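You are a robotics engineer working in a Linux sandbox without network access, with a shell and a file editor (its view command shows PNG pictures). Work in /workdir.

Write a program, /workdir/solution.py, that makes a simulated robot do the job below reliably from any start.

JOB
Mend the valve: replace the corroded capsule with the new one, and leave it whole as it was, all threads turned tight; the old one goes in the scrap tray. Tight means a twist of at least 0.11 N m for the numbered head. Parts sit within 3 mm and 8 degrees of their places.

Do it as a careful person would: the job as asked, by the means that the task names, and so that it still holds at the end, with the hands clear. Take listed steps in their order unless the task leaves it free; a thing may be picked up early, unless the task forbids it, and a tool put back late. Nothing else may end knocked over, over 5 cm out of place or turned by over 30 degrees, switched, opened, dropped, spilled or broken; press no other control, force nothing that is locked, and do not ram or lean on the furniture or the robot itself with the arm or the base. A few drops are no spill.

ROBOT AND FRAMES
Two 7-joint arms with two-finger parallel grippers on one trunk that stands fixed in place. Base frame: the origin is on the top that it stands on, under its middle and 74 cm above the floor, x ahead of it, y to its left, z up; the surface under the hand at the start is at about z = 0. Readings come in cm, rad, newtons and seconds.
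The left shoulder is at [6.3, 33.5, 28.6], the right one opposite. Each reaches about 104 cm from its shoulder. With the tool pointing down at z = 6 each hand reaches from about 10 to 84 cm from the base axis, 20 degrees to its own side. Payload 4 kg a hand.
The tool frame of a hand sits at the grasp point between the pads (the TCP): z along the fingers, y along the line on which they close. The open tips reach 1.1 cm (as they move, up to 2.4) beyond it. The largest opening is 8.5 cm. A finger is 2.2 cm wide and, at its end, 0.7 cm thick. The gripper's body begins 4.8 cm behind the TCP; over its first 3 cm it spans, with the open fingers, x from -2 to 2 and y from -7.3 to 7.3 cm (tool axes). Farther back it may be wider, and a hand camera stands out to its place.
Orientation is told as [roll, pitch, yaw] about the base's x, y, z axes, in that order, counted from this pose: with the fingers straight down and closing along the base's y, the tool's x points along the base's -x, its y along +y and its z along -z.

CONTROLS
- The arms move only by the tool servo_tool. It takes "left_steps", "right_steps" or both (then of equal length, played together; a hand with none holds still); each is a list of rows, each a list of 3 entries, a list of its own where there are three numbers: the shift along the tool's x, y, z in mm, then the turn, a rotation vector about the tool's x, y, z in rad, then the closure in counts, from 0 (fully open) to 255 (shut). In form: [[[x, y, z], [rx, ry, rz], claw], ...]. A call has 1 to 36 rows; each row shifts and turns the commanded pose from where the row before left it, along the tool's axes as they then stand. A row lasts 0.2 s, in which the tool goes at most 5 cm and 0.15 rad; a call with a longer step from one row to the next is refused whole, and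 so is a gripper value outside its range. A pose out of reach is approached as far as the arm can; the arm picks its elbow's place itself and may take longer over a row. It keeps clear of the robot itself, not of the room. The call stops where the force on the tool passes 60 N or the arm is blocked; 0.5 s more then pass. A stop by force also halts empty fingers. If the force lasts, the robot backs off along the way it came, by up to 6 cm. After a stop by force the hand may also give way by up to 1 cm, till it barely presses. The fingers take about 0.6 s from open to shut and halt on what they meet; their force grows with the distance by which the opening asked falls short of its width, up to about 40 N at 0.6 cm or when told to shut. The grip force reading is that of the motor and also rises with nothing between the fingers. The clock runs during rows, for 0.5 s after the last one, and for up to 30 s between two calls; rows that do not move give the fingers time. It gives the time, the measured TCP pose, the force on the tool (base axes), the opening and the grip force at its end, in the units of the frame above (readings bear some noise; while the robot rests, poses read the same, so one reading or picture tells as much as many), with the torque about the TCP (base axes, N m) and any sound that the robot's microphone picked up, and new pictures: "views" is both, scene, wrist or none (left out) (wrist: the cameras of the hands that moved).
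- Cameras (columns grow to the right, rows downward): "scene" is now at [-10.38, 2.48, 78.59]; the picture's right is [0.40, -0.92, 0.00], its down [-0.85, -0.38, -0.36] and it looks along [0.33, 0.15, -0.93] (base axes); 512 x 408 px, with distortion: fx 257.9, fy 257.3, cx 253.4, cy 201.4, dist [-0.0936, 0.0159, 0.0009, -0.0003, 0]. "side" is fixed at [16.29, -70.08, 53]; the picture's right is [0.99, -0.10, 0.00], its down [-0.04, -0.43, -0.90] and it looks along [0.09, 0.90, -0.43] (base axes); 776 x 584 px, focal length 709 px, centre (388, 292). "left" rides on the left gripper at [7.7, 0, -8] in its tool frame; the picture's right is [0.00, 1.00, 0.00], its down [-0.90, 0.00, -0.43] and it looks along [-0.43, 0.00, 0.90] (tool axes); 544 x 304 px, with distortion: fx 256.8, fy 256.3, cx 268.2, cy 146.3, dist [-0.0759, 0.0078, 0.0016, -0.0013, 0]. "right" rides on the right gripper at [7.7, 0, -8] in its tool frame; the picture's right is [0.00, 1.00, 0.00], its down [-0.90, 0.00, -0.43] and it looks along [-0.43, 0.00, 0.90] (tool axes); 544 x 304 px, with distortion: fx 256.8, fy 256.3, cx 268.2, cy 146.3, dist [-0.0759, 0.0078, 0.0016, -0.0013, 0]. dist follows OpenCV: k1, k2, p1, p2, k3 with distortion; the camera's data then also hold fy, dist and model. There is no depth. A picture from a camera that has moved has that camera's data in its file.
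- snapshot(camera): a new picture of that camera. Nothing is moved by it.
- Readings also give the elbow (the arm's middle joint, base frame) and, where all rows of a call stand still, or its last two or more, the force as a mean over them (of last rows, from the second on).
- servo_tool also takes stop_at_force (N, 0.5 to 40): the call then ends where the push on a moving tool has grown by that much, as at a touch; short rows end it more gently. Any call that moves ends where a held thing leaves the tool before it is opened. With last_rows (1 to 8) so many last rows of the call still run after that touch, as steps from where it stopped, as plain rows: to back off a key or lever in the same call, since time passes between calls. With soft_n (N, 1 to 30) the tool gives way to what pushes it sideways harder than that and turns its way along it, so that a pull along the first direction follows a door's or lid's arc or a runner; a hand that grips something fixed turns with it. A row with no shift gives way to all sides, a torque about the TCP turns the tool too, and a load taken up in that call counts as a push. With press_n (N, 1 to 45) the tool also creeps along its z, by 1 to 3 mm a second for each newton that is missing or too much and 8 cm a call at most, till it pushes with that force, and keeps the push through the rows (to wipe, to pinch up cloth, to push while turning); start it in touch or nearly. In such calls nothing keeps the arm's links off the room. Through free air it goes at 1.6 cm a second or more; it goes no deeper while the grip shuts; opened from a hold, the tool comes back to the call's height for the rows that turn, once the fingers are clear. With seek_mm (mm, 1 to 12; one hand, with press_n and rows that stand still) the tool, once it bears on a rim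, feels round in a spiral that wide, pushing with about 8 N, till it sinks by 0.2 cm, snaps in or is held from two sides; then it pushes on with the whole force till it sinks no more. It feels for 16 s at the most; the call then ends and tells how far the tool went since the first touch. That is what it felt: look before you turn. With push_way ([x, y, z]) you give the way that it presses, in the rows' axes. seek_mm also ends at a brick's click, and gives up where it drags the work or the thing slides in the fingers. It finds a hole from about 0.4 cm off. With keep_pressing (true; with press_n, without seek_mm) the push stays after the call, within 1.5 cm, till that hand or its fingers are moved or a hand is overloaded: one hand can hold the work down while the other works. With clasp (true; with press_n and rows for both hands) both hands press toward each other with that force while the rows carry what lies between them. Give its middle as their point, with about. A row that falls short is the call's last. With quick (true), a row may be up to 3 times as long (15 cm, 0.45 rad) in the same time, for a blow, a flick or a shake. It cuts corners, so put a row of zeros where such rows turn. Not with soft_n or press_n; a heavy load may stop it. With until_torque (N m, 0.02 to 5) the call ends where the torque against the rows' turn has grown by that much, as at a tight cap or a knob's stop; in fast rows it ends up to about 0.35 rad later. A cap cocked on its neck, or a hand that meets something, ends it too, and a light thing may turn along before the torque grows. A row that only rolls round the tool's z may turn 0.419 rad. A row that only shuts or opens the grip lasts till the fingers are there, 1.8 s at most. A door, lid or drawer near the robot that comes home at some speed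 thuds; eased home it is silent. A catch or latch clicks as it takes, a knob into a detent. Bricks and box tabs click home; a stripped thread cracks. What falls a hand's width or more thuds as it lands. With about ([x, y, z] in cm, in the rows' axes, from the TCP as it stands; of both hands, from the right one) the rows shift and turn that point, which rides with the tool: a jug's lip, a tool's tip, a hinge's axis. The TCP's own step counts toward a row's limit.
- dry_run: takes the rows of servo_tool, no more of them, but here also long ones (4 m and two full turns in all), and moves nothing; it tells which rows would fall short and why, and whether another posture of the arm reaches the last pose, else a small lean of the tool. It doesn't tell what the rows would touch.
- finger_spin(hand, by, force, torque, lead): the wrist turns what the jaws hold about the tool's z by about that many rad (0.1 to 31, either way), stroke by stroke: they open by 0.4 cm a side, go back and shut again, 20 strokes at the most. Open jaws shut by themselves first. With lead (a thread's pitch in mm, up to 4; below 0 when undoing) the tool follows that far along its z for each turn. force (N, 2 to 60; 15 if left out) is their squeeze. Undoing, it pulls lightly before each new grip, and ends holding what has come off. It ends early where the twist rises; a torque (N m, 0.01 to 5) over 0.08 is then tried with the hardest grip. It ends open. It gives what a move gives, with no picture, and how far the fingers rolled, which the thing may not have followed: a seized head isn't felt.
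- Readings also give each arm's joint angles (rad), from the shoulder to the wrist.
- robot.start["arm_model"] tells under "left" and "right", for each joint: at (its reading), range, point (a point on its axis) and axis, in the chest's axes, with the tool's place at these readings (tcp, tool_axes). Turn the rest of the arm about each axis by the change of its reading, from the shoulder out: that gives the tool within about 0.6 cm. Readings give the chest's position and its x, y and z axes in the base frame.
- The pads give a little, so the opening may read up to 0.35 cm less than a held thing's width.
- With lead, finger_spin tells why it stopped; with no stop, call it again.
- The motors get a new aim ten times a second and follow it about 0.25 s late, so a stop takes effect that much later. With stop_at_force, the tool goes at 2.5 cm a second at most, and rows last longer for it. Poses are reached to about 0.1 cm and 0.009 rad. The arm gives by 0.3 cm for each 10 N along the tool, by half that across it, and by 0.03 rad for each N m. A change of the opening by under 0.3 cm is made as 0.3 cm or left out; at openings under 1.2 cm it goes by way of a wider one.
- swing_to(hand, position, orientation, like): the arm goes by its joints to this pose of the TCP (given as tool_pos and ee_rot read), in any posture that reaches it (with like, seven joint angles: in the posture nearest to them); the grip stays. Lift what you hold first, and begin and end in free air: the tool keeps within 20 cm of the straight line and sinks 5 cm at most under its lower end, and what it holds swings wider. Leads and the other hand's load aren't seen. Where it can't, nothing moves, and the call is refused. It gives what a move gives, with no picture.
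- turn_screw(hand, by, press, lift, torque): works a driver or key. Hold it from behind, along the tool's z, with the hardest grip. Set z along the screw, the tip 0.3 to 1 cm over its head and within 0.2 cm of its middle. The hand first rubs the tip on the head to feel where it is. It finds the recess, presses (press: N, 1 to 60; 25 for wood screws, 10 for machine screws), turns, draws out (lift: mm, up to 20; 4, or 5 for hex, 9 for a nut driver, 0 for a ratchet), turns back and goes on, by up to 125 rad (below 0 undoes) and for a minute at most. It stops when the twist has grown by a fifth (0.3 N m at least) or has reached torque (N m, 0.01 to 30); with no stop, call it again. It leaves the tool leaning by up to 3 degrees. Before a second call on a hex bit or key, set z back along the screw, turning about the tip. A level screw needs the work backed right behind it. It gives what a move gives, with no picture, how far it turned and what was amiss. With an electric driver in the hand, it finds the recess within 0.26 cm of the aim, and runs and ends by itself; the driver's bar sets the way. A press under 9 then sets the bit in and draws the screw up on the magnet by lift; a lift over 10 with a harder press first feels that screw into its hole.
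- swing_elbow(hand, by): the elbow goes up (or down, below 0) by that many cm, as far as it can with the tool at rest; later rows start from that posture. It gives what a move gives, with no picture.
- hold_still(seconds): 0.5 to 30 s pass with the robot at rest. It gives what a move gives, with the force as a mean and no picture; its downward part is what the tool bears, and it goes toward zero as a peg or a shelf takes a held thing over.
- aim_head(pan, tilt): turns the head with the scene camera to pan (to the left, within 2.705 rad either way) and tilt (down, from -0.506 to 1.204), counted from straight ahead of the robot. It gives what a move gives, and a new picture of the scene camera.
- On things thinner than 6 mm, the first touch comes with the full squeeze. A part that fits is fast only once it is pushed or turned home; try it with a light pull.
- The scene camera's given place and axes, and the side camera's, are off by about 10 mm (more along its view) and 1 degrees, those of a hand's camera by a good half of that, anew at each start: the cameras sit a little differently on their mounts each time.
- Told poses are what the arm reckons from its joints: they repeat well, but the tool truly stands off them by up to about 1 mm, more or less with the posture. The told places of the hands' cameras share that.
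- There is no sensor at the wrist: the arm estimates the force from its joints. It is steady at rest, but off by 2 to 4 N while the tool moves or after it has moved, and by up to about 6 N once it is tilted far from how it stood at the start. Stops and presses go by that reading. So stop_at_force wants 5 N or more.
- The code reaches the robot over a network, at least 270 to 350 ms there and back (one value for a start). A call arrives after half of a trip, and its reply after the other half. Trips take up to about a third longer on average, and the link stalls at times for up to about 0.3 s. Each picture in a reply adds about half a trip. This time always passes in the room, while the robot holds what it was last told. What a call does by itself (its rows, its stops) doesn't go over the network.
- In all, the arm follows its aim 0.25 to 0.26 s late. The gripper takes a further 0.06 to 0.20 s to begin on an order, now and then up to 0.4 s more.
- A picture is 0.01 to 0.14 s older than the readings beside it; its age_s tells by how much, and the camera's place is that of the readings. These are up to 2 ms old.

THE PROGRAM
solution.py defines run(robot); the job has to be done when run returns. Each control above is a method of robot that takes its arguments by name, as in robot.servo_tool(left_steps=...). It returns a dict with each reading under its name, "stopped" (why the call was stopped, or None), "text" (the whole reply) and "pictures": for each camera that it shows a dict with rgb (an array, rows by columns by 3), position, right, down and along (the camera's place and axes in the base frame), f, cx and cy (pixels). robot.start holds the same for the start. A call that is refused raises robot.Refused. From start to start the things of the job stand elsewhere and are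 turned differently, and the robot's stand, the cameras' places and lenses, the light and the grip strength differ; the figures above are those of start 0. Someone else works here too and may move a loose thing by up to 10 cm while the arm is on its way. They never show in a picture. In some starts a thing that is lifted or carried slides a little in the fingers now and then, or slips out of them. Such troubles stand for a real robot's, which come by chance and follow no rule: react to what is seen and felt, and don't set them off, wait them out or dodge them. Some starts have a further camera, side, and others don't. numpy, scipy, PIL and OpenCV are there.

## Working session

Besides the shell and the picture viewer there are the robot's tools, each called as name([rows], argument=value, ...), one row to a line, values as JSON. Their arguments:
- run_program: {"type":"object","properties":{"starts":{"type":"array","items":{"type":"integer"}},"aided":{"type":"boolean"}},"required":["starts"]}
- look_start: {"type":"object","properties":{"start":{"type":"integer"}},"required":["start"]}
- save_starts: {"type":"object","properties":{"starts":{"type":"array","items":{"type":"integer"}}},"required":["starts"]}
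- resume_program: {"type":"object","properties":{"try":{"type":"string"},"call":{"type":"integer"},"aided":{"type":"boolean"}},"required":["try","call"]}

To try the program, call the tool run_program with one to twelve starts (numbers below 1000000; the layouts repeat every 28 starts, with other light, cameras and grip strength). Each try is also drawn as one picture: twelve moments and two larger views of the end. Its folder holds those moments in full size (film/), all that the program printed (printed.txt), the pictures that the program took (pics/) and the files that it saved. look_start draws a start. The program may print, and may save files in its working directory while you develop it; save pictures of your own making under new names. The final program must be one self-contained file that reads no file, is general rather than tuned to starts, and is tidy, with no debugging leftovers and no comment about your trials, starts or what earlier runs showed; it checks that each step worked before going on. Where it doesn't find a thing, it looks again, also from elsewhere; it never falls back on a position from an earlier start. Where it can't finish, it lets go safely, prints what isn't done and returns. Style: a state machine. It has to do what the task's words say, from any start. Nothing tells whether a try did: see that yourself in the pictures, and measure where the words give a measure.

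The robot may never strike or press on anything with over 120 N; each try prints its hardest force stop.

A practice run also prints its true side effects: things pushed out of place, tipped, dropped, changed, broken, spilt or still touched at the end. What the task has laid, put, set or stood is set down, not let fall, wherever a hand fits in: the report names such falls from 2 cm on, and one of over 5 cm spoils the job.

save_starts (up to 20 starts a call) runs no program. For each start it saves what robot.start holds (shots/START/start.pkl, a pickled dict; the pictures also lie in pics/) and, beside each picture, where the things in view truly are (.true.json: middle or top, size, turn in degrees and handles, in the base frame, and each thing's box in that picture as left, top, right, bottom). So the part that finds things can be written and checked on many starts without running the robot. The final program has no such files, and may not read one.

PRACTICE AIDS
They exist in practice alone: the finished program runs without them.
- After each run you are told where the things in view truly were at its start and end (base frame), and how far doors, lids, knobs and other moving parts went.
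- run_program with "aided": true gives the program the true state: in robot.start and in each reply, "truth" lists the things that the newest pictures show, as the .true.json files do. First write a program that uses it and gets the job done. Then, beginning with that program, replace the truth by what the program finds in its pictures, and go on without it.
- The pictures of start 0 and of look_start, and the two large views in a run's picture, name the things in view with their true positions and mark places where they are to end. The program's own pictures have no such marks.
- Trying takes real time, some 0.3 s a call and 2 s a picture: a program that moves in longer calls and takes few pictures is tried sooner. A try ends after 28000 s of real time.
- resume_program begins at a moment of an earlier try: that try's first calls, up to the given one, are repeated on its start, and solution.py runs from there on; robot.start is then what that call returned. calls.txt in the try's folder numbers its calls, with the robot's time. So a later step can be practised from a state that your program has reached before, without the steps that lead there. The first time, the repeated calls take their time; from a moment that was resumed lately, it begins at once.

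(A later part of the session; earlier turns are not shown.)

run_program(starts=[20,21,22,23,24,25,26,27,28,30,37,101], aided=true)

```text
start 20: the program ran to its end; ended at 246 s after 116 calls; force stops 0; side effects: none; picture: runs/019_start20/film.png
truly, at the start (base frame, cm): capsule middle [21.6, 11.6, 1.6], turned -174.0 degrees; numbered head middle [23.0, 4.0, 10.9], turned -90.0 degrees; tamper guard middle [23.0, 4.0, 10.8], turned -90.0 degrees; scrap top [18.4, -5.0, 0.4], turned 62.0 degrees; leaflet middle [52.4, -4.8, 13.3], turned -89.0 degrees; black lead plug middle [29.6, 36.4, 0.7], turned -180.0 degrees; white lead middle [24.6, 32.0, 0.3]; white lead plug middle [24.8, 43.5, 0.7], turned 0.0 degrees; white lead plug middle [24.8, 20.6, 0.7], turned -180.0 degrees; scrap tray middle [18.4, -5.0, 1.1], turned 62.0 degrees; yellow lead plug middle [20.0, 24.7, 0.7], turned -180.0 degrees; grey lead plug middle [24.8, 52.3, 0.7], turned -180.0 degrees
truly, at the end (base frame, cm): capsule middle [24.4, 13.9, 1.0], turned 128.0 degrees; pressure cup middle [31.1, -3.9, 0.9], turned -121.0 degrees; numbered head middle [13.0, 8.9, 2.1], turned -129.0 degrees; tamper guard middle [34.0, 4.0, 3.0], turned -75.0 degrees; corroded capsule middle [18.5, -5.0, 2.0], turned -9.0 degrees; scrap top [18.4, -5.0, 0.4], turned 62.0 degrees; white lead plug middle [24.8, 20.6, 0.7], turned -180.0 degrees; yellow lead plug middle [20.0, 24.7, 0.7], turned -180.0 degrees; scrap tray middle [18.4, -5.0, 1.1], turned 62.0 degrees; white lead middle [24.6, 32.0, 0.3]; black lead plug middle [29.6, 36.4, 0.7], turned -180.0 degrees; leaflet middle [52.4, -4.8, 13.3], turned -89.0 degrees; white lead plug middle [24.8, 43.5, 0.7],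 turned 0.0 degrees; grey lead plug middle [24.8, 52.3, 0.7], turned -180.0 degrees
FAIL lost capsule

start 21: the program ran to its end; ended at 238 s after 114 calls; force stops 0; side effects: rv capsule is still touched; picture: runs/019_start21/film.png
truly, at the start (base frame, cm): capsule middle [31.9, 5.4, 1.6], turned -48.0 degrees; numbered head middle [23.0, -11.0, 10.9], turned -90.0 degrees; tamper guard middle [23.0, -11.0, 10.8], turned -90.0 degrees; scrap top [37.9, -14.6, 0.4], turned 148.0 degrees; leaflet middle [59.1, -9.8, 13.3], turned -99.0 degrees; scrap tray middle [37.9, -14.6, 1.1], turned 148.0 degrees; white lead plug middle [24.8, 5.6, 0.7], turned -180.0 degrees
truly, at the end (base frame, cm): capsule middle [32.0, 5.0, 1.6], turned -48.0 degrees; pressure cup middle [15.0, -3.1, 0.9], turned 29.0 degrees; numbered head middle [23.2, -22.0, 2.1], turned 136.0 degrees; tamper guard middle [12.1, -11.0, 3.0], turned -106.0 degrees; corroded capsule middle [38.0, -14.4, 2.0], turned -77.0 degrees; scrap top [37.9, -14.6, 0.4], turned 148.0 degrees; white lead plug middle [24.8, 5.6, 0.7], turned -180.0 degrees; yellow lead plug middle [20.0, 9.7, 0.7], turned -180.0 degrees; white lead middle [24.6, 17.0, 0.3]; black lead plug middle [29.6, 21.4, 0.7], turned -180.0 degrees; scrap tray middle [37.9, -14.6, 1.1], turned 148.0 degrees; white lead plug middle [24.8, 28.5, 0.7], turned 0.0 degrees; leaflet middle [59.1, -9.8, 13.3], turned -99.0 degrees; grey lead plug middle [24.8, 37.3, 0.7], turned -180.0 degrees
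FAIL missed capsule

start 22: the program ran to its end; ended at 486 s after 208 calls; force stops 0; side effects: none; picture: runs/019_start22/film.png
truly, at the start (base frame, cm): capsule middle [36.4, 1.4, 1.6], turned -149.0 degrees; numbered head middle [23.0, 4.0, 10.9], turned -90.0 degrees; tamper guard middle [23.0, 4.0, 10.8], turned -90.0 degrees; scrap top [24.2, -10.8, 0.4], turned -65.0 degrees; leaflet middle [53.5, -4.7, 13.3], turned -101.0 degrees; scrap tray middle [24.2, -10.8, 1.1], turned -65.0 degrees; white lead plug middle [24.8, 20.6, 0.7], turned -180.0 degrees; yellow lead plug middle [20.0, 24.7, 0.7], turned 180.0 degrees; white lead middle [24.6, 32.0, 0.3]; black lead plug middle [29.6, 36.4, 0.7], turned 180.0 degrees
truly, at the end (base frame, cm): capsule middle [22.9, 4.0, 10.4], turned -163.0 degrees; numbered head middle [23.0, 4.0, 10.9], turned 138.0 degrees; tamper guard middle [23.0, 4.0, 10.8], turned -90.0 degrees; corroded capsule middle [24.3, -10.8, 2.0], turned -98.0 degrees; scrap top [24.2, -10.8, 0.4], turned -65.0 degrees; scrap tray middle [24.2, -10.8, 1.1], turned -65.0 degrees; white lead plug middle [24.8, 20.6, 0.7], turned -180.0 degrees; yellow lead plug middle [20.0, 24.7, 0.7], turned 180.0 degrees; leaflet middle [53.5, -4.7, 13.3], turned -101.0 degrees; white lead middle [24.6, 32.0, 0.3]; black lead plug middle [29.6, 36.4, 0.7], turned 180.0 degrees; white lead plug middle [24.8, 43.5, 0.7], turned 0.0 degrees
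DONE

start 23: the program ran to its end; ended at 453 s after 201 calls; force stops 0; side effects: none; picture: runs/019_start23/film.png
truly, at the start (base frame, cm): capsule middle [5.1, -7.3, 1.6], turned 136.0 degrees; numbered head middle [23.0, -1.0, 10.9], turned -90.0 degrees; tamper guard middle [23.0, -1.0, 10.8], turned -90.0 degrees; scrap top [21.5, -16.0, 0.4], turned -120.0 degrees; leaflet middle [59.2, -9.1, 13.3], turned -93.0 degrees; scrap tray middle [21.5, -16.0, 1.1], turned -120.0 degrees
truly, at the end (base frame, cm): capsule middle [23.0, -1.0, 10.4], turned 94.0 degrees; numbered head middle [23.0, -1.0, 10.9], turned 139.0 degrees; tamper guard middle [23.0, -1.0, 10.8], turned -92.0 degrees; corroded capsule middle [21.7, -16.1, 2.0], turned -99.0 degrees; scrap top [21.5, -16.0, 0.4], turned -120.0 degrees; scrap tray middle [21.5, -16.0, 1.1], turned -120.0 degrees; white lead plug middle [24.8, 15.6, 0.7], turned -180.0 degrees; yellow lead plug middle [20.0, 19.7, 0.7], turned -180.0 degrees; white lead middle [24.6, 27.0, 0.3]; leaflet middle [59.2, -9.1, 13.3], turned -93.0 degrees; black lead plug middle [29.6, 31.4, 0.7], turned -180.0 degrees; white lead plug middle [24.8, 38.5, 0.7], turned 0.0 degrees
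DONE

start 24: the program ran to its end; ended at 436 s after 198 calls; force stops 0; side effects: none; picture: runs/019_start24/film.png
truly, at the start (base frame, cm): capsule middle [41.4, 3.1, 1.6], turned -104.0 degrees; numbered head middle [23.0, 4.0, 10.9], turned -90.0 degrees; tamper guard middle [23.0, 4.0, 10.8], turned -90.0 degrees; scrap top [20.6, -10.7, 0.4], turned -72.0 degrees; leaflet middle [54.4, -5.3, 13.3], turned -92.0 degrees; scrap tray middle [20.6, -10.7, 1.1], turned -72.0 degrees; white lead plug middle [24.8, 20.6, 0.7], turned -180.0 degrees
truly, at the end (base frame, cm): capsule middle [22.9, 4.0, 10.4], turned -128.0 degrees; numbered head middle [23.0, 4.0, 10.9], turned 144.0 degrees; tamper guard middle [23.0, 4.0, 10.8], turned -91.0 degrees; corroded capsule middle [20.7, -10.7, 2.0], turned -102.0 degrees; scrap top [20.6, -10.7, 0.4], turned -72.0 degrees; scrap tray middle [20.6, -10.7, 1.1], turned -72.0 degrees; white lead plug middle [24.8, 20.6, 0.7], turned -180.0 degrees; yellow lead plug middle [20.0, 24.7, 0.7], turned -180.0 degrees; leaflet middle [54.4, -5.3, 13.3], turned -92.0 degrees; white lead middle [24.6, 32.0, 0.3]; black lead plug middle [29.6, 36.4, 0.7], turned -180.0 degrees; white lead plug middle [24.8, 43.5, 0.7], turned 0.0 degrees
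DONE

start 25: the program ran to its end; ended at 178 s after 98 calls; force stops 0; side effects: rv dial is still touched; picture: runs/019_start25/film.png
truly, at the start (base frame, cm): capsule middle [13.7, -9.4, 1.6], turned 103.0 degrees; numbered head middle [23.0, -11.0, 10.9], turned -90.0 degrees; tamper guard middle [23.0, -11.0, 10.8], turned -90.0 degrees; scrap top [29.8, -24.3, 0.4], turned -114.0 degrees; leaflet middle [56.7, -15.3, 13.3], turned -101.0 degrees; folded teal t-shirt middle [60.8, -60.0, 3.1], turned 1.0 degrees; white lead plug middle [24.8, 5.6, 0.7], turned -180.0 degrees; folded blue t-shirt middle [60.5, -60.9, 1.0], turned -1.0 degrees; scrap tray middle [29.8, -24.3, 1.1], turned -114.0 degrees
truly, at the end (base frame, cm): capsule middle [13.7, -9.4, 1.6], turned 103.0 degrees; pressure cup middle [23.0, -11.0, 11.6], turned -90.0 degrees; numbered head middle [23.3, -11.0, 20.7], turned -86.0 degrees; tamper guard middle [34.0, -11.0, 3.0], turned -101.0 degrees; scrap top [29.8, -24.3, 0.4], turned -114.0 degrees; scrap tray middle [29.8, -24.3, 1.1], turned -114.0 degrees; white lead plug middle [24.8, 5.6, 0.7], turned -180.0 degrees; yellow lead plug middle [20.0, 9.7, 0.7], turned 180.0 degrees; white lead middle [24.6, 17.0, 0.3]; leaflet middle [56.7, -15.3, 13.3], turned -101.0 degrees; black lead plug middle [29.6, 21.4, 0.7], turned 180.0 degrees
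FAIL cannot reach

start 26: the program ran to its end; ended at 456 s after 208 calls; force stops 0; side effects: none; picture: runs/019_start26/film.png
truly, at the start (base frame, cm): capsule middle [34.9, 12.0, 1.6], turned 171.0 degrees; numbered head middle [23.0, 9.0, 10.9], turned -90.0 degrees; tamper guard middle [23.0, 9.0, 10.8], turned -90.0 degrees; scrap top [24.4, -2.2, 0.4], turned 94.0 degrees; black lead plug middle [29.6, 41.4, 0.7], turned -180.0 degrees; leaflet middle [56.9, 10.8, 13.3], turned -106.0 degrees; white lead middle [24.6, 37.0, 0.3]; white lead plug middle [24.8, 48.5, 0.7], turned 0.0 degrees; white lead plug middle [24.8, 25.6, 0.7], turned -180.0 degrees; scrap tray middle [24.4, -2.2, 1.1], turned 94.0 degrees; yellow lead plug middle [20.0, 29.7, 0.7], turned -180.0 degrees
truly, at the end (base frame, cm): capsule middle [23.0, 9.0, 10.4], turned 136.0 degrees; numbered head middle [23.0, 9.0, 10.9], turned 46.0 degrees; tamper guard middle [23.0, 9.0, 10.8], turned -90.0 degrees; corroded capsule middle [24.4, -2.3, 2.0], turned -53.0 degrees; scrap top [24.3, -2.2, 0.4], turned 94.0 degrees; scrap tray middle [24.3, -2.2, 1.1], turned 94.0 degrees; white lead plug middle [24.8, 25.6, 0.7], turned -180.0 degrees; yellow lead plug middle [20.0, 29.7, 0.7], turned -180.0 degrees; white lead middle [24.6, 37.0, 0.3]; leaflet middle [56.9, 10.8, 13.3], turned -106.0 degrees; black lead plug middle [29.6, 41.4, 0.7], turned -180.0 degrees; grey lead plug middle [24.8, 57.3, 0.7], turned -180.0 degrees; white lead plug middle [24.8, 48.5, 0.7], turned 0.0 degrees
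DONE

start 27: the program ran to its end; ended at 451 s after 218 calls; force stops 0; side effects: none; picture: runs/019_start27/film.png
truly, at the start (base frame, cm): capsule middle [8.4, -19.1, 1.6], turned -177.0 degrees; numbered head middle [23.0, -11.0, 10.9], turned -90.0 degrees; tamper guard middle [23.0, -11.0, 10.8], turned -90.0 degrees; scrap top [21.4, -24.9, 0.4], turned -59.0 degrees; leaflet middle [62.2, -17.0, 13.3], turned -90.0 degrees; white lead plug middle [24.8, 5.6, 0.7], turned -180.0 degrees
truly, at the end (base frame, cm): capsule middle [23.0, -11.0, 10.4], turned 110.0 degrees; numbered head middle [23.0, -11.0, 10.9], turned 140.0 degrees; tamper guard middle [23.0, -11.0, 10.8], turned -90.0 degrees; corroded capsule middle [21.5, -24.9, 2.0], turned -96.0 degrees; scrap top [21.4, -24.9, 0.4], turned -59.0 degrees; scrap tray middle [21.4, -24.9, 1.1], turned -59.0 degrees; white lead plug middle [24.8, 5.6, 0.7], turned -180.0 degrees; yellow lead plug middle [20.0, 9.7, 0.7], turned 180.0 degrees; white lead middle [24.6, 17.0, 0.3]; black lead plug middle [29.6, 21.4, 0.7], turned 180.0 degrees; leaflet middle [62.2, -17.0, 13.3], turned -90.0 degrees; white lead plug middle [24.8, 28.5, 0.7], turned 0.0 degrees
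DONE

start 28: the program ran to its end; ended at 454 s after 202 calls; force stops 0; side effects: none; picture: runs/019_start28/film.png
truly, at the start (base frame, cm): capsule middle [31.3, 9.0, 1.6], turned -56.0 degrees; numbered head middle [23.0, 9.0, 10.9], turned -90.0 degrees; tamper guard middle [23.0, 9.0, 10.8], turned -90.0 degrees; scrap top [18.2, -3.4, 0.4], turned -100.0 degrees; leaflet middle [56.0, -2.5, 13.3], turned -77.0 degrees; scrap tray middle [18.2, -3.4, 1.1], turned -100.0 degrees; white lead plug middle [24.8, 25.6, 0.7], turned -180.0 degrees; yellow lead plug middle [20.0, 29.7, 0.7], turned -180.0 degrees; white lead middle [24.6, 37.0, 0.3]; black lead plug middle [29.6, 41.4, 0.7], turned -180.0 degrees
truly, at the end (base frame, cm): capsule middle [23.0, 8.9, 10.4], turned 65.0 degrees; numbered head middle [23.0, 9.0, 10.9], turned 42.0 degrees; tamper guard middle [23.0, 9.0, 10.8], turned -90.0 degrees; corroded capsule middle [18.3, -3.5, 2.0], turned -94.0 degrees; scrap top [18.2, -3.4, 0.4], turned -100.0 degrees; scrap tray middle [18.2, -3.4, 1.1], turned -100.0 degrees; white lead plug middle [24.8, 25.6, 0.7], turned -180.0 degrees; yellow lead plug middle [20.0, 29.7, 0.7], turned -180.0 degrees; white lead middle [24.6, 37.0, 0.3]; leaflet middle [56.0, -2.5, 13.3], turned -77.0 degrees; black lead plug middle [29.6, 41.4, 0.7], turned -180.0 degrees; grey lead plug middle [24.8, 57.3, 0.7], turned -180.0 degrees; white lead plug middle [24.8, 48.5, 0.7], turned 0.0 degrees
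DONE

start 30: the program ran to its end; ended at 435 s after 202 calls; force stops 0; side effects: none; picture: runs/019_start30/film.png
truly, at the start (base frame, cm): capsule middle [32.1, -21.7, 1.6], turned -125.0 degrees; numbered head middle [23.0, -11.0, 10.9], turned -90.0 degrees; tamper guard middle [23.0, -11.0, 10.8], turned -90.0 degrees; scrap top [11.1, -13.2, 0.4], turned 45.0 degrees; folded teal t-shirt middle [60.8, -60.0, 3.1], turned 1.0 degrees; leaflet middle [61.4, -5.7, 13.3], turned -90.0 degrees; folded blue t-shirt middle [60.5, -60.9, 1.0], turned -1.0 degrees; white lead plug middle [24.8, 5.6, 0.7], turned -180.0 degrees
truly, at the end (base frame, cm): capsule middle [23.0, -11.0, 10.4], turned -130.0 degrees; numbered head middle [23.0, -11.0, 10.9], turned 118.0 degrees; tamper guard middle [23.0, -11.0, 10.8], turned -90.0 degrees; corroded capsule middle [11.1, -13.3, 2.0], turned -105.0 degrees; scrap top [11.1, -13.2, 0.4], turned 45.0 degrees; scrap tray middle [11.1, -13.2, 1.1], turned 45.0 degrees; white lead plug middle [24.8, 5.6, 0.7], turned -180.0 degrees; yellow lead plug middle [20.0, 9.7, 0.7], turned -180.0 degrees; white lead middle [24.6, 17.0, 0.3]; black lead plug middle [29.6, 21.4, 0.7], turned -180.0 degrees; leaflet middle [61.4, -5.7, 13.3], turned -90.0 degrees; white lead plug middle [24.8, 28.5, 0.7], turned 0.0 degrees
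DONE

start 37: the program ran to its end; ended at 474 s after 203 calls; force stops 0; side effects: none; picture: runs/019_start37/film.png
truly, at the start (base frame, cm): capsule middle [32.9, 18.0, 1.6], turned -135.0 degrees; numbered head middle [18.4, 5.7, 10.9], turned 135.0 degrees; tamper guard middle [18.4, 5.7, 10.8], turned 135.0 degrees; scrap top [14.2, -5.5, 0.4], turned 73.0 degrees; yellow lead plug middle [35.2, -6.9, 0.7], turned 45.0 degrees; white lead plug middle [28.8, -7.3, 0.7], turned 45.0 degrees; white lead middle [37.0, -15.3, 0.3]; black lead plug middle [36.6, -21.9, 0.7], turned 45.0 degrees; white lead plug middle [45.1, -23.6, 0.7], turned -135.0 degrees; scrap tray middle [14.2, -5.5, 1.1], turned 73.0 degrees; grey lead plug middle [51.3, -29.8, 0.7], turned 45.0 degrees
truly, at the end (base frame, cm): capsule middle [18.4, 5.7, 10.4], turned -174.0 degrees; numbered head middle [18.4, 5.7, 10.9], turned 170.0 degrees; tamper guard middle [18.4, 5.7, 10.8], turned 137.0 degrees; corroded capsule middle [14.4, -5.5, 2.0], turned -100.0 degrees; scrap top [14.2, -5.5, 0.4], turned 73.0 degrees; scrap tray middle [14.2, -5.5, 1.1], turned 73.0 degrees; white lead plug middle [28.8, -7.3, 0.7], turned 45.0 degrees; yellow lead plug middle [35.2, -6.9, 0.7], turned 45.0 degrees; white lead middle [37.0, -15.3, 0.3]; leaflet middle [-15.2, -9.8, 13.3], turned 139.0 degrees; black lead plug middle [36.6, -21.9, 0.7], turned 45.0 degrees; white lead plug middle [45.1, -23.6, 0.7], turned -135.0 degrees
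DONE

start 101: the program ran to its end; ended at 450 s after 200 calls; force stops 0; side effects: none; picture: runs/019_start101/film.png
truly, at the start (base frame, cm): capsule middle [29.4, 5.1, 1.6], turned -5.0 degrees; numbered head middle [23.0, -1.0, 10.9], turned -90.0 degrees; tamper guard middle [23.0, -1.0, 10.8], turned -90.0 degrees; scrap top [20.1, -13.0, 0.4], turned -76.0 degrees; leaflet middle [53.0, -7.2, 13.3], turned -76.0 degrees; white lead plug middle [24.8, 15.6, 0.7], turned -180.0 degrees; black lead plug middle [29.6, 31.4, 0.7], turned 180.0 degrees; white lead middle [24.6, 27.0, 0.3]; scrap tray middle [20.1, -13.0, 1.1], turned -76.0 degrees; yellow lead plug middle [20.0, 19.7, 0.7], turned 180.0 degrees
truly, at the end (base frame, cm): capsule middle [23.0, -1.0, 10.4], turned 170.0 degrees; numbered head middle [23.0, -1.0, 10.9], turned 153.0 degrees; tamper guard middle [23.0, -1.0, 10.8], turned -93.0 degrees; corroded capsule middle [20.1, -13.1, 2.0], turned -99.0 degrees; scrap top [20.1, -13.0, 0.4], turned -76.0 degrees; scrap tray middle [20.1, -13.0, 1.1], turned -76.0 degrees; white lead plug middle [24.8, 15.6, 0.7], turned -180.0 degrees; yellow lead plug middle [20.0, 19.7, 0.7], turned 180.0 degrees; leaflet middle [53.0, -7.2, 13.3], turned -76.0 degrees; white lead middle [24.6, 27.0, 0.3]; black lead plug middle [29.6, 31.4, 0.7], turned 180.0 degrees; white lead plug middle [24.8, 38.5, 0.7], turned 0.0 degrees
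DONE
```

```bash
cd /workdir; for d in runs/019*; do echo $d; grep -E "SLIP|MOVED|lost|heard|reach|left the|slid" $(find $d -name log.txt) | grep -vE "heard: (pop|snap)'" | cut -c1-200; done
```

```text
runs/019_start101
SLIP corroded capsule 223.1 [-0.08  0.02  2.75] [-0.07 -0.09  2.64] 0
runs/019_start20
 240.9 [21.43, 11.65, 13.59] [0.004, 0.003, -1.284] F [-2.5, 1.6, 1.3] Mz 0.15 q3,7 -0.527 0.291 w 1.6 g 0.0 stopped in row 5 (right hand): the held thing left the tool 
SLIP capsule 240.9 [-0.11  0.1   2.72] [ 1.28  3.43 12.61] 90
runs/019_start21
SLIP numbered head 172.7 [0.01 0.03 1.4 ] [0.18 0.08 1.31] 1
 237.8 [32.26, 5.17, 5.56] [-0.011, -0.024, 0.124] F [1.3, 0.3, 1.5] Mz 0.11 q3,7 -0.264 1.874 w 1.57 g 0.0 stopped in row 1 (left hand): the held thing left the tool 
MOVED LATE capsule [31.9  5.4  1.6] [32.   5.   1.6]
runs/019_start22
MOVED pressure cup [ 12.  -12.1   0.9] [ 11.  -10.6   0.9]
 283.0 [6.44, -4.02, 3.23] [-0.002, 0.0, 1.983] F [1.4, -1.4, -0.8] Mz 0.18 q3,7 -0.262 -0.759 w 4.37 g 0.1  ["left hand out of reach, approached as far as the arm can: row 4 (row 4: the arm would mee
runs/019_start23
SLIP numbered head 181.7 [-0.16 -0.06  1.24] [-0.06 -0.06  1.35] 1
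runs/019_start24
SLIP numbered head 174.6 [ 0.15 -0.04  1.31] [0.02 0.03 1.36] 1
MOVED capsule [41.4  3.1  1.6] [38.  -5.6  1.6]
runs/019_start25
runs/019_start26
runs/019_start27
runs/019_start28
SLIP numbered head 311.6 [-0.11 -0.    1.33] [-0.13 -0.02  1.75] 0
runs/019_start30
MOVED numbered head [ 34.  -11.    2.1] [ 35.4 -15.5   2.1]
runs/019_start37
SLIP numbered head 202.4 [ 0.08 -0.01  1.28] [ 0.1  -0.06  1.76] 0
SLIP numbered head 208.8 [ 0.1  -0.06  1.76] [ 0.04 -0.01  2.68] 0
SLIP numbered head 330.4 [0.2  0.02 1.34] [0.16 0.04 1.79] 1
```

```bash
cd /workdir && ls && cat dev/lib1.py && cat dev/a1.py
```

```text
dev
pics
runs
shots
solution.py
start0
v
import numpy as np, json, pickle
from scipy.spatial.transform import Rotation as Rot
R0 = np.diag([-1., 1., -1.])
def rot(roll=0, pitch=0, yaw=0):
    return Rot.from_euler('xyz', [roll, pitch, yaw]).as_matrix() @ R0
def cl(w): return int(np.clip(round(255*(1-w/8.5)),0,255))
def reach(w):
    s = .651-(8.5-w)/11.43
    return 1.1+5.715*(np.sqrt(1-s*s)-.759)
TR = {}
say = print
LOG = open('log.txt','w')
def print(*a): say(*a, file=LOG, flush=True)
class H:
    def __init__(s, robot, name):
        s.r = robot; s.n = name; s.o = robot.start
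        s.claw = 0 if s.o[name+'_gripper_width'] > 8.3 else cl(s.o[name+'_gripper_width']-(.3 if s.o[name+'_gripper_force']>5 else 0))
        s.sync(); s.verbose = True
    def sync(s): s.cp, s.cR = s.p, s.R
    @property
    def q7(s): return s.o[s.n+'_joint angles'][6]*(1 if s.n=='right' else -1)
    def az(s, p): return np.arctan2(p[1]-(33.5 if s.n=='left' else -33.5), p[0]-6.3)
    def RQ(s, p, q): return rot(0,0,s.az(p)+np.pi+q)
    def wayq(s, p, q):
        p = np.array(p, float)
        yaw0 = np.arctan2(-s.cR[1,0], -s.cR[0,0])
        q0 = (yaw0-s.az(s.cp)-np.pi-s.q7+np.pi) % (2*np.pi)-np.pi+s.q7
        m = (s.cp+p)/2
        return ([(m, s.RQ(m, (q+q0)/2))] if abs(q-q0) > 1.8 else []) + [(p, s.RQ(p, q))]
    def goq(s, p, q, **k):
        w = s.wayq(p, q)
        if len(w) > 1: s.go(*w[0])
        return s.go(*w[-1], **k)
    @property
    def p(s): return np.array(s.o[s.n+'_tool_pos'], float)
    @property
    def R(s): return rot(*s.o[s.n+'_ee_rot'])
    @property
    def w(s): return s.o[s.n+'_gripper_width']
    @property
    def F(s): return np.array(s.o[s.n+'_contact_force'], float)
    @property
    def M(s): return np.array(s.o[s.n+'_moment'], float)
    def rows(s, p, R, step=4., ang=.13, p0=None, Ra=None):
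        if p0 is None: p0, Ra = s.cp, s.cR
        rv = Rot.from_matrix(Ra.T @ R).as_rotvec()
        d = np.array(p, float) - p0
        n = max(1, int(np.ceil(max(np.linalg.norm(d)/step, np.linalg.norm(rv)/ang))))
        out = []
        for i in range(n):
            Ri = Ra @ Rot.from_rotvec(rv*i/n).as_matrix()
            out.append([list(map(float, Ri.T @ d/n*10)), list(map(float, rv/n)), int(s.claw)])
        return out
    def do(s, rows, **k):
        views = k.pop('views', None)
        while rows:
            kk = dict(k)
            if views and (len(rows) <= 36): kk['views'] = views
            s.o = s.r.servo_tool(**{s.n+'_steps': rows[:36]}, **kk); rows = rows[36:]
            if s.o['stopped']: break
        s.log(); truth(s.o)
        return s.o
    def log(s, tag=''):
        o = s.o; n = s.n
        extra = [l for l in o['text'].split('\n') if not l.startswith(('left_', 'right_', 'chest', 'head pan', 'clock', 'right joints', 'left joints')) and l != o['stopped']]
        if s.verbose or extra or o['stopped']:
            print(tag, o['clock'], o[n+'_tool_pos'], o[n+'_ee_rot'], 'F', o[n+'_contact_force'], 'Mz', o[n+'_moment'][2], 'q3,7', o[n+'_joint angles'][2], o[n+'_joint angles'][6], 'w', s.w, 'g', o[n+'_gripper_force'], (o['stopped'] or '').replace('the force on the tool changed by as much as was asked','TOUCH').split(';')[0][:110], extra or '')
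    def go(s, p, R=None, step=4., ang=.13, **k):
        R = s.cR if R is None else R
        p = np.array(p, float); p0 = s.cp
        o = s.do(s.rows(p, R, step, ang), **k)
        if o['stopped']:
            d = p-p0
            if np.linalg.norm(d) > 1e-6 and 'as much as was asked' in o['stopped']:
                s.cp = p0 + d*np.dot(s.p-p0, d)/np.dot(d, d); s.cR = R
            else: s.sync()
        elif 'press_n' in k or 'soft_n' in k: s.sync()
        else:
            s.cp, s.cR = p, R
            if np.linalg.norm(s.F) < 4:
                s.cp = s.cp + .25*(s.p-s.cp)
        return o
    def grip(s, claw, **k):
        s.claw = claw
        return s.do([[[0,0,0],[0,0,0],int(claw)]], **k)
    def snap(s, cam=None):
        o = s.r.snapshot(camera=cam or s.n)
        truth(o)
        return o
    def can(s, poses):
        rows = []; p0, Ra = s.cp, s.cR
        for p, R in poses:
            rows += s.rows(p, R, 1000, 100, p0, Ra); p0, Ra = np.array(p, float), R
        return 'every row' in s.r.dry_run(**{s.n+'_steps': rows})['text']
SEEN = {}
REC = open('rec.jsonl','w')
def truth(o):
    for cam, pc in (o.get('pictures') or {}).items():
        REC.write(json.dumps(dict(cam=cam, position=list(map(float, pc['position'])), clock=o.get('clock'), truth=o.get('truth'), **{k: o[k] for k in o if k.startswith(('left_', 'right_'))}))+'\n'); REC.flush()
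    for t in o.get('truth', []) or []:
        if 'lead' in t['name']: TR[t['name']+str(t['centre'])] = t
        else: TR[t['name']] = t
        if not any(k in t['name'] for k in ('lead', 'shirt', 'leaflet')) and t['name'] != 'scrap':
            key = (t.get('centre', t.get('top')), t.get('yaw'), t.get('tilt'))
            if SEEN.get(t['name']) != key:
                SEEN[t['name']] = key
                print('      T', t['name'], *key)
def C(n): return np.array(TR[n].get('centre', TR[n].get('top')), float)
DIM = {'tamper guard': (5.6, 6.0, 3.2), 'numbered head': (4.7, 4.2, 2.9), 'pressure cup': (2.8, 1.7, 1.4), 'corroded capsule': (2., 3.2, 1.35), 'capsule': (2., 3.2, 1.35)}
SH = {'left': np.array([6.3, 33.5]), 'right': np.array([6.3, -33.5])}
class Fail(Exception): pass
def run(robot):
    try: job(robot)
    except Fail as e: say('FAIL', e)
def job(robot):
    truth(robot.start)
    v = C('numbered head')[:2]; vy = np.radians(TR['numbered head']['yaw']+90)
    side = max(SH, key=lambda n: min(np.linalg.norm(SH[n]-q) for q in (v, C('capsule')[:2], C('scrap')[:2])))
    print('ARM', side)
    h = H(robot, side); o = H(robot, 'left' if side == 'right' else 'right')
    o.verbose = h.verbose = False
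    sg = 1 if side == 'right' else -1
    o.go([o.p[0], o.p[1], 42]); o.go([36, 56*sg, 42])
    h.o = o.o
    Q0 = .8*sg
    Rv = Rot.from_euler('z', vy).as_matrix()[:2,:2]
    taken = []
    def spot():
        best = None
        for dx in range(-14, 16):
            for dy in range(-30, 9):
                q = v + Rv @ [dx, dy]
                m = min([np.linalg.norm(q-v)-11, np.linalg.norm(q-C('capsule')[:2])-7, np.linalg.norm(q-C('scrap')[:2])-10.5, np.linalg.norm(q)-15, np.linalg.norm(q-SH[side])-27, np.linalg.norm(q-SH[o.n])-20, np.linalg.norm(q-v-Rv@[15,15])-12]+[np.linalg.norm(q-t)-8.5 for t in taken])
                sc = min(m, 0)*10 - np.linalg.norm(q-v)*.1
                if best is None or sc > best[0]: best = sc, q
        taken.append(best[1]); print('spot', best)
        return best[1]
    def choose(c, z):
        if np.linalg.norm(c[:2]-v) < 1: return Q0
        def score(q):
            R = h.RQ(c, q); sc = []
            obs = [(v, 3), (np.zeros(2), 5), (np.array([6.,0]), 3)] + [(v+Rv@[14+max(0,(14-y)*.6), y], 0) for y in range(-20, 40, 2)]
            for pt, r in ((R[:2,0]*7.7, 2.5), (R[:2,1]*4, 2), (-R[:2,1]*4, 2)):
                sc += [np.linalg.norm(c[:2]+pt-a)-b-r for a, b in obs]
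            return -min(min(sc), 3)+.1*abs(q-Q0)
        for q in sorted(np.arange(-2.2, 2.21, .2), key=score):
            if h.can(h.wayq([c[0], c[1], 22], q)+[([c[0], c[1], z], h.RQ(c, q))]):
                print('q', round(q,1), round(score(q),1)); return q
        raise Fail('cannot reach')
    def pick(name):
        d, hh, depth = DIM[name]
        h.grip(cl(d+1.6))
        for _ in range(4):
            c = C(name)
            q = choose(c, 3)
            h.goq([c[0], c[1], 22], q, views='wrist')
            if np.linalg.norm(C(name)-c) > .3: print('MOVED EARLY', name, c, C(name)); continue
            z = c[2]+hh/2-depth+reach(d)
            h.go([c[0], c[1], z+depth+2], views='wrist')
            if np.linalg.norm(C(name)-c) < .3: break
            print('MOVED', name, c, C(name)); h.go([c[0], c[1], 22])
        if TR[name]['tilt'] > 10: raise Fail('tilted '+name)
        h.go([c[0], c[1], z], step=1)
        h.grip(cl(d-.4), views='wrist')
        if np.linalg.norm(C(name)-c) > .4: print('MOVED LATE', name, c, C(name))
        if abs(h.w-d) > .3: raise Fail('missed '+name)
        return h.R.T@(C(name)-h.p)
    def move(name, p, q, off, **k):
        r = h.go(p, views='wrist', **k) if q is None else h.goq(p, q, views='wrist', **k)
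        now = h.R.T@(C(name)-h.p)
        if np.linalg.norm(now-off) > .15 or TR[name]['tilt'] > 3: print('SLIP', name, h.o['clock'], np.round(off,2), np.round(now,2), TR[name]['tilt'])
        if abs(h.w-DIM[name][0]) > .3 or np.linalg.norm(now-off) > 2:
            h.o = robot.hold_still(seconds=2); h.log('lost'); h.snap(); h.snap('scene'); h.snap('side')
            raise Fail('lost '+name)
        return now
    def place(name, xy, zfoot, off):
        d, hh, depth = DIM[name]
        off = move(name, [h.p[0], h.p[1], 22], None, off, step=2)
        q = choose(np.array(xy), 3)
        off = move(name, [xy[0], xy[1], 22], q, off)
        if name == 'corroded capsule' and np.linalg.norm(C('scrap')-xy) > .3:
            print('MOVED tray', xy, C('scrap')); xy = C('scrap'); off = move(name, [xy[0], xy[1], 22], choose(xy, 3), off)
        R = h.cR
        pre = {'tamper guard': 6.2, 'numbered head': 3.2, 'pressure cup': 1.8, 'capsule': 2.2}.get(name, 1) if zfoot > 5 else 1
        off = move(name, np.array([xy[0], xy[1], zfoot+hh/2+pre])-R@off, None, off)
        h.go(np.array([xy[0], xy[1], zfoot+hh/2-.6])-R@off, R, step=.25, stop_at_force=6, views='wrist')
    def free(name):
        h.grip(cl(DIM[name][0]+1.4)); h.go([h.p[0], h.p[1], 22], views='wrist')
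    def roll(a, lead=0., **k):
        n = int(np.ceil(abs(a)/.14))
        h.do([[[0,0,lead*a/n/2/np.pi],[0,0,a/n],h.claw]]*n, **k)
        if h.o['stopped']: h.sync()
        else:
            h.cp = h.cp+h.cR[:,2]*lead*a/20/np.pi; h.cR = h.cR@Rot.from_rotvec([0,0,a]).as_matrix()
    h.go([h.p[0], h.p[1], 35])
    truth(robot.aim_head(pan=0, tilt=1.2))
    for z, q in ((33, 2*sg), (33, 0), (33, -2*sg), (19, -2*sg), (19, -.7*sg), (19, .7*sg), (19, 2*sg)):
        h.goq([v[0], v[1], z], q, views='wrist')
    for name in ('tamper guard', 'numbered head', 'pressure cup', 'corroded capsule'):
        off = pick(name)
        if name == 'tamper guard':
            h.grip(255); h.go(h.cp+[0,0,2.5], step=.2, views='wrist'); off = h.R.T@(C(name)-h.p)
        if name == 'numbered head':
            for i in range(8):
                h.grip(cl(5.9)); roll(h.q7+1.6); h.go([v[0], v[1], h.cp[2]], h.RQ(v, -1.6), views='wrist' if i < 2 else None); h.grip(cl(4.3)); roll(-np.pi, 3)
                p = h.cp
                h.go(p+[0,0,.5], step=.1, stop_at_force=8)
                pass
                if not h.o['stopped']: break
                h.go(p)
            h.snap(); off = h.R.T@(C(name)-h.p)
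        if name == 'corroded capsule': place(name, C('scrap'), .4, off)
        else: place(name, spot(), 0, off)
        free(name)
    for name, zf in (('capsule', 8.8), ('pressure cup', 10.7), ('numbered head', 9.7), ('tamper guard', 7.8)):
        off = pick(name)
        place(name, v, zf, off)
        if name == 'numbered head':
            for i in range(9):
                roll(min(np.pi, h.q7+1.6), 3, until_torque=.6)
                h.verbose = True; h.log('on'); h.verbose = False
                if h.o['stopped']: break
                h.grip(cl(5.9)); roll(h.q7-1.6); h.grip(cl(4.3))
        if name == 'tamper guard':
            h.grip(255); h.verbose = True
            for i in range(8):
                h.go(h.cp-[0,0,.25], step=.1)
                if h.F[2] > 42: break
            h.sync(); h.go(h.p); h.snap(); h.verbose = False
        free(name)
    say('DONE')
```

```bash
cd /workdir && ls runs | tail -30 && ls runs/019_start20 runs/019_start20/pics && cat dev/mont.py && ls shots/0 shots/0/pics && cat shots/0/pics/000_scene.true.json | head -100
```

```text
017_start1
017_start3
017_start4
017_start5
017_start6
017_start7
018_start10
018_start11
018_start12
018_start13
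018_start14
018_start15
018_start16
018_start17
018_start18
018_start19
018_start8
018_start9
019_start101
019_start20
019_start21
019_start22
019_start23
019_start24
019_start25
019_start26
019_start27
019_start28
019_start30
019_start37
runs/019_start20:
calls.txt
film
film.png
log.txt
pics
printed.txt
rec.jsonl
solution.py

runs/019_start20/pics:
000_left.json
000_left.png
000_right.json
000_right.png
000_scene.json
000_scene.png
000_side.json
000_side.png
005_scene.json
005_scene.png
006_right.json
006_right.png
008_right.json
008_right.png
011_right.json
011_right.png
013_right.json
013_right.png
014_right.json
014_right.png
015_right.json
015_right.png
017_right.json
017_right.png
019_right.json
019_right.png
021_right.json
021_right.png
023_right.json
023_right.png
026_right.json
026_right.png
027_right.json
027_right.png
030_right.json
030_right.png
031_right.json
031_right.png
032_right.json
032_right.png
035_right.json
035_right.png
038_right.json
038_right.png
039_right.json
039_right.png
041_right.json
041_right.png
046_right.json
046_right.png
055_right.json
055_right.png
096_right.json
096_right.png
097_right.json
097_right.png
099_right.json
099_right.png
100_right.json
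100_right.png
101_right.json
101_right.png
104_right.json
104_right.png
106_right.json
106_right.png
107_right.json
107_right.png
110_right.json
110_right.png
111_right.json
111_right.png
113_right.json
113_right.png
114_right.json
114_right.png
115_right.json
115_right.png
118_right.json
118_right.png
120_right.json
120_right.png
121_right.json
121_right.png
123_right.json
123_right.png
125_right.json
125_right.png
127_right.json
127_right.png
128_right.json
128_right.png
129_right.json
129_right.png
132_right.json
132_right.png
135_right.json
135_right.png
136_right.json
136_right.png
138_right.json
138_right.png
140_right.json
140_right.png
142_right.json
142_right.png
143_scene.json
143_scene.png
144_side.json
144_side.png
import sys
from PIL import Image
# mont.py out cols scale files...
out, cols, sc = sys.argv[1], int(sys.argv[2]), float(sys.argv[3])
ims = [Image.open(f).convert('RGB') for f in sys.argv[4:]]
ims = [i.resize((int(i.width*sc), int(i.height*sc)), Image.LANCZOS) for i in ims]
w = max(i.width for i in ims); h = max(i.height for i in ims)
W = Image.new('RGB', (w*cols, h*((len(ims)+cols-1)//cols)))
for k, i in enumerate(ims): W.paste(i, (w*(k % cols), h*(k//cols)))
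W.save(out)
shots/0:
pics
start.pkl

shots/0/pics:
000_left.json
000_left.png
000_left.true.json
000_right.json
000_right.png
000_right.true.json
000_scene.json
000_scene.png
000_scene.true.json
000_side.json
000_side.png
000_side.true.json
{"time_s": 0.0, "things": [{"name": "capsule", "centre": [31.3, 9.0, 1.6], "size": [2.0, 2.0, 3.2], "yaw": -56.0, "tilt": 0, "foot_top_z": [0.0, 3.2]}, {"name": "numbered head", "centre": [23.0, 9.0, 10.9], "size": [4.7, 4.7, 4.2], "yaw": -90.0, "tilt": 0, "foot_top_z": [8.8, 13.0], "box": [273, 167, 291, 187]}, {"name": "tamper guard", "centre": [23.0, 9.0, 10.8], "size": [5.6, 5.6, 6.0], "yaw": -90.0, "tilt": 0, "foot_top_z": [7.8, 13.8], "box": [271, 164, 293, 190]}, {"name": "scrap", "top": [18.2, -3.4, 0.4], "size": [7.9, 10.4], "yaw": -100.0}, {"name": "leaflet", "centre": [56.0, -2.5, 13.3], "size": [42.0, 19.3, 26.5], "yaw": -77.0, "tilt": 0, "foot_top_z": [0.0, 26.5], "box": [281, 46, 444, 163]}, {"name": "black lead plug", "centre": [29.6, 41.4, 0.7], "size": [1.4, 1.3, 4.8], "yaw": 180.0, "tilt": 90, "foot_top_z": [0.0, 1.3], "box": [195, 137, 207, 144]}, {"name": "white lead", "centre": [24.6, 37.0, 0.3], "corners": [[24.8, 27.6, 0.7], [24.8, 46.4, 0.7], [24.8, 46.4, 0.7], [24.8, 27.6, 0.7]], "top_z": 0.7, "box": [182, 146, 229, 167]}, {"name": "white lead plug", "centre": [24.8, 48.5, 0.7], "size": [1.6, 1.3, 4.7], "yaw": 0.0, "tilt": 90, "foot_top_z": [0.0, 1.3], "box": [171, 140, 183, 148]}, {"name": "white lead plug", "centre": [24.8, 25.6, 0.7], "size": [1.4, 1.3, 4.4], "yaw": -180.0, "tilt": 90, "foot_top_z": [0.0, 1.3], "box": [229, 165, 241, 171]}, {"name": "scrap tray", "centre": [18.2, -3.4, 1.1], "size": [8.5, 11.0, 2.2], "yaw": -100.0, "tilt": 0, "foot_top_z": [0.0, 2.2], "box": [290, 199, 330, 241]}, {"name":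 "grey lead plug", "centre": [24.8, 57.3, 0.7], "size": [1.4, 1.3, 4.9], "yaw": 180.0, "tilt": 90, "foot_top_z": [0.0, 1.3]}, {"name": "yellow lead plug", "centre": [20.0, 29.7, 0.7], "size": [1.6, 1.3, 5.1], "yaw": 180.0, "tilt": 90, "foot_top_z": [0.0, 1.3], "box": [210, 171, 224, 180]}]}
```

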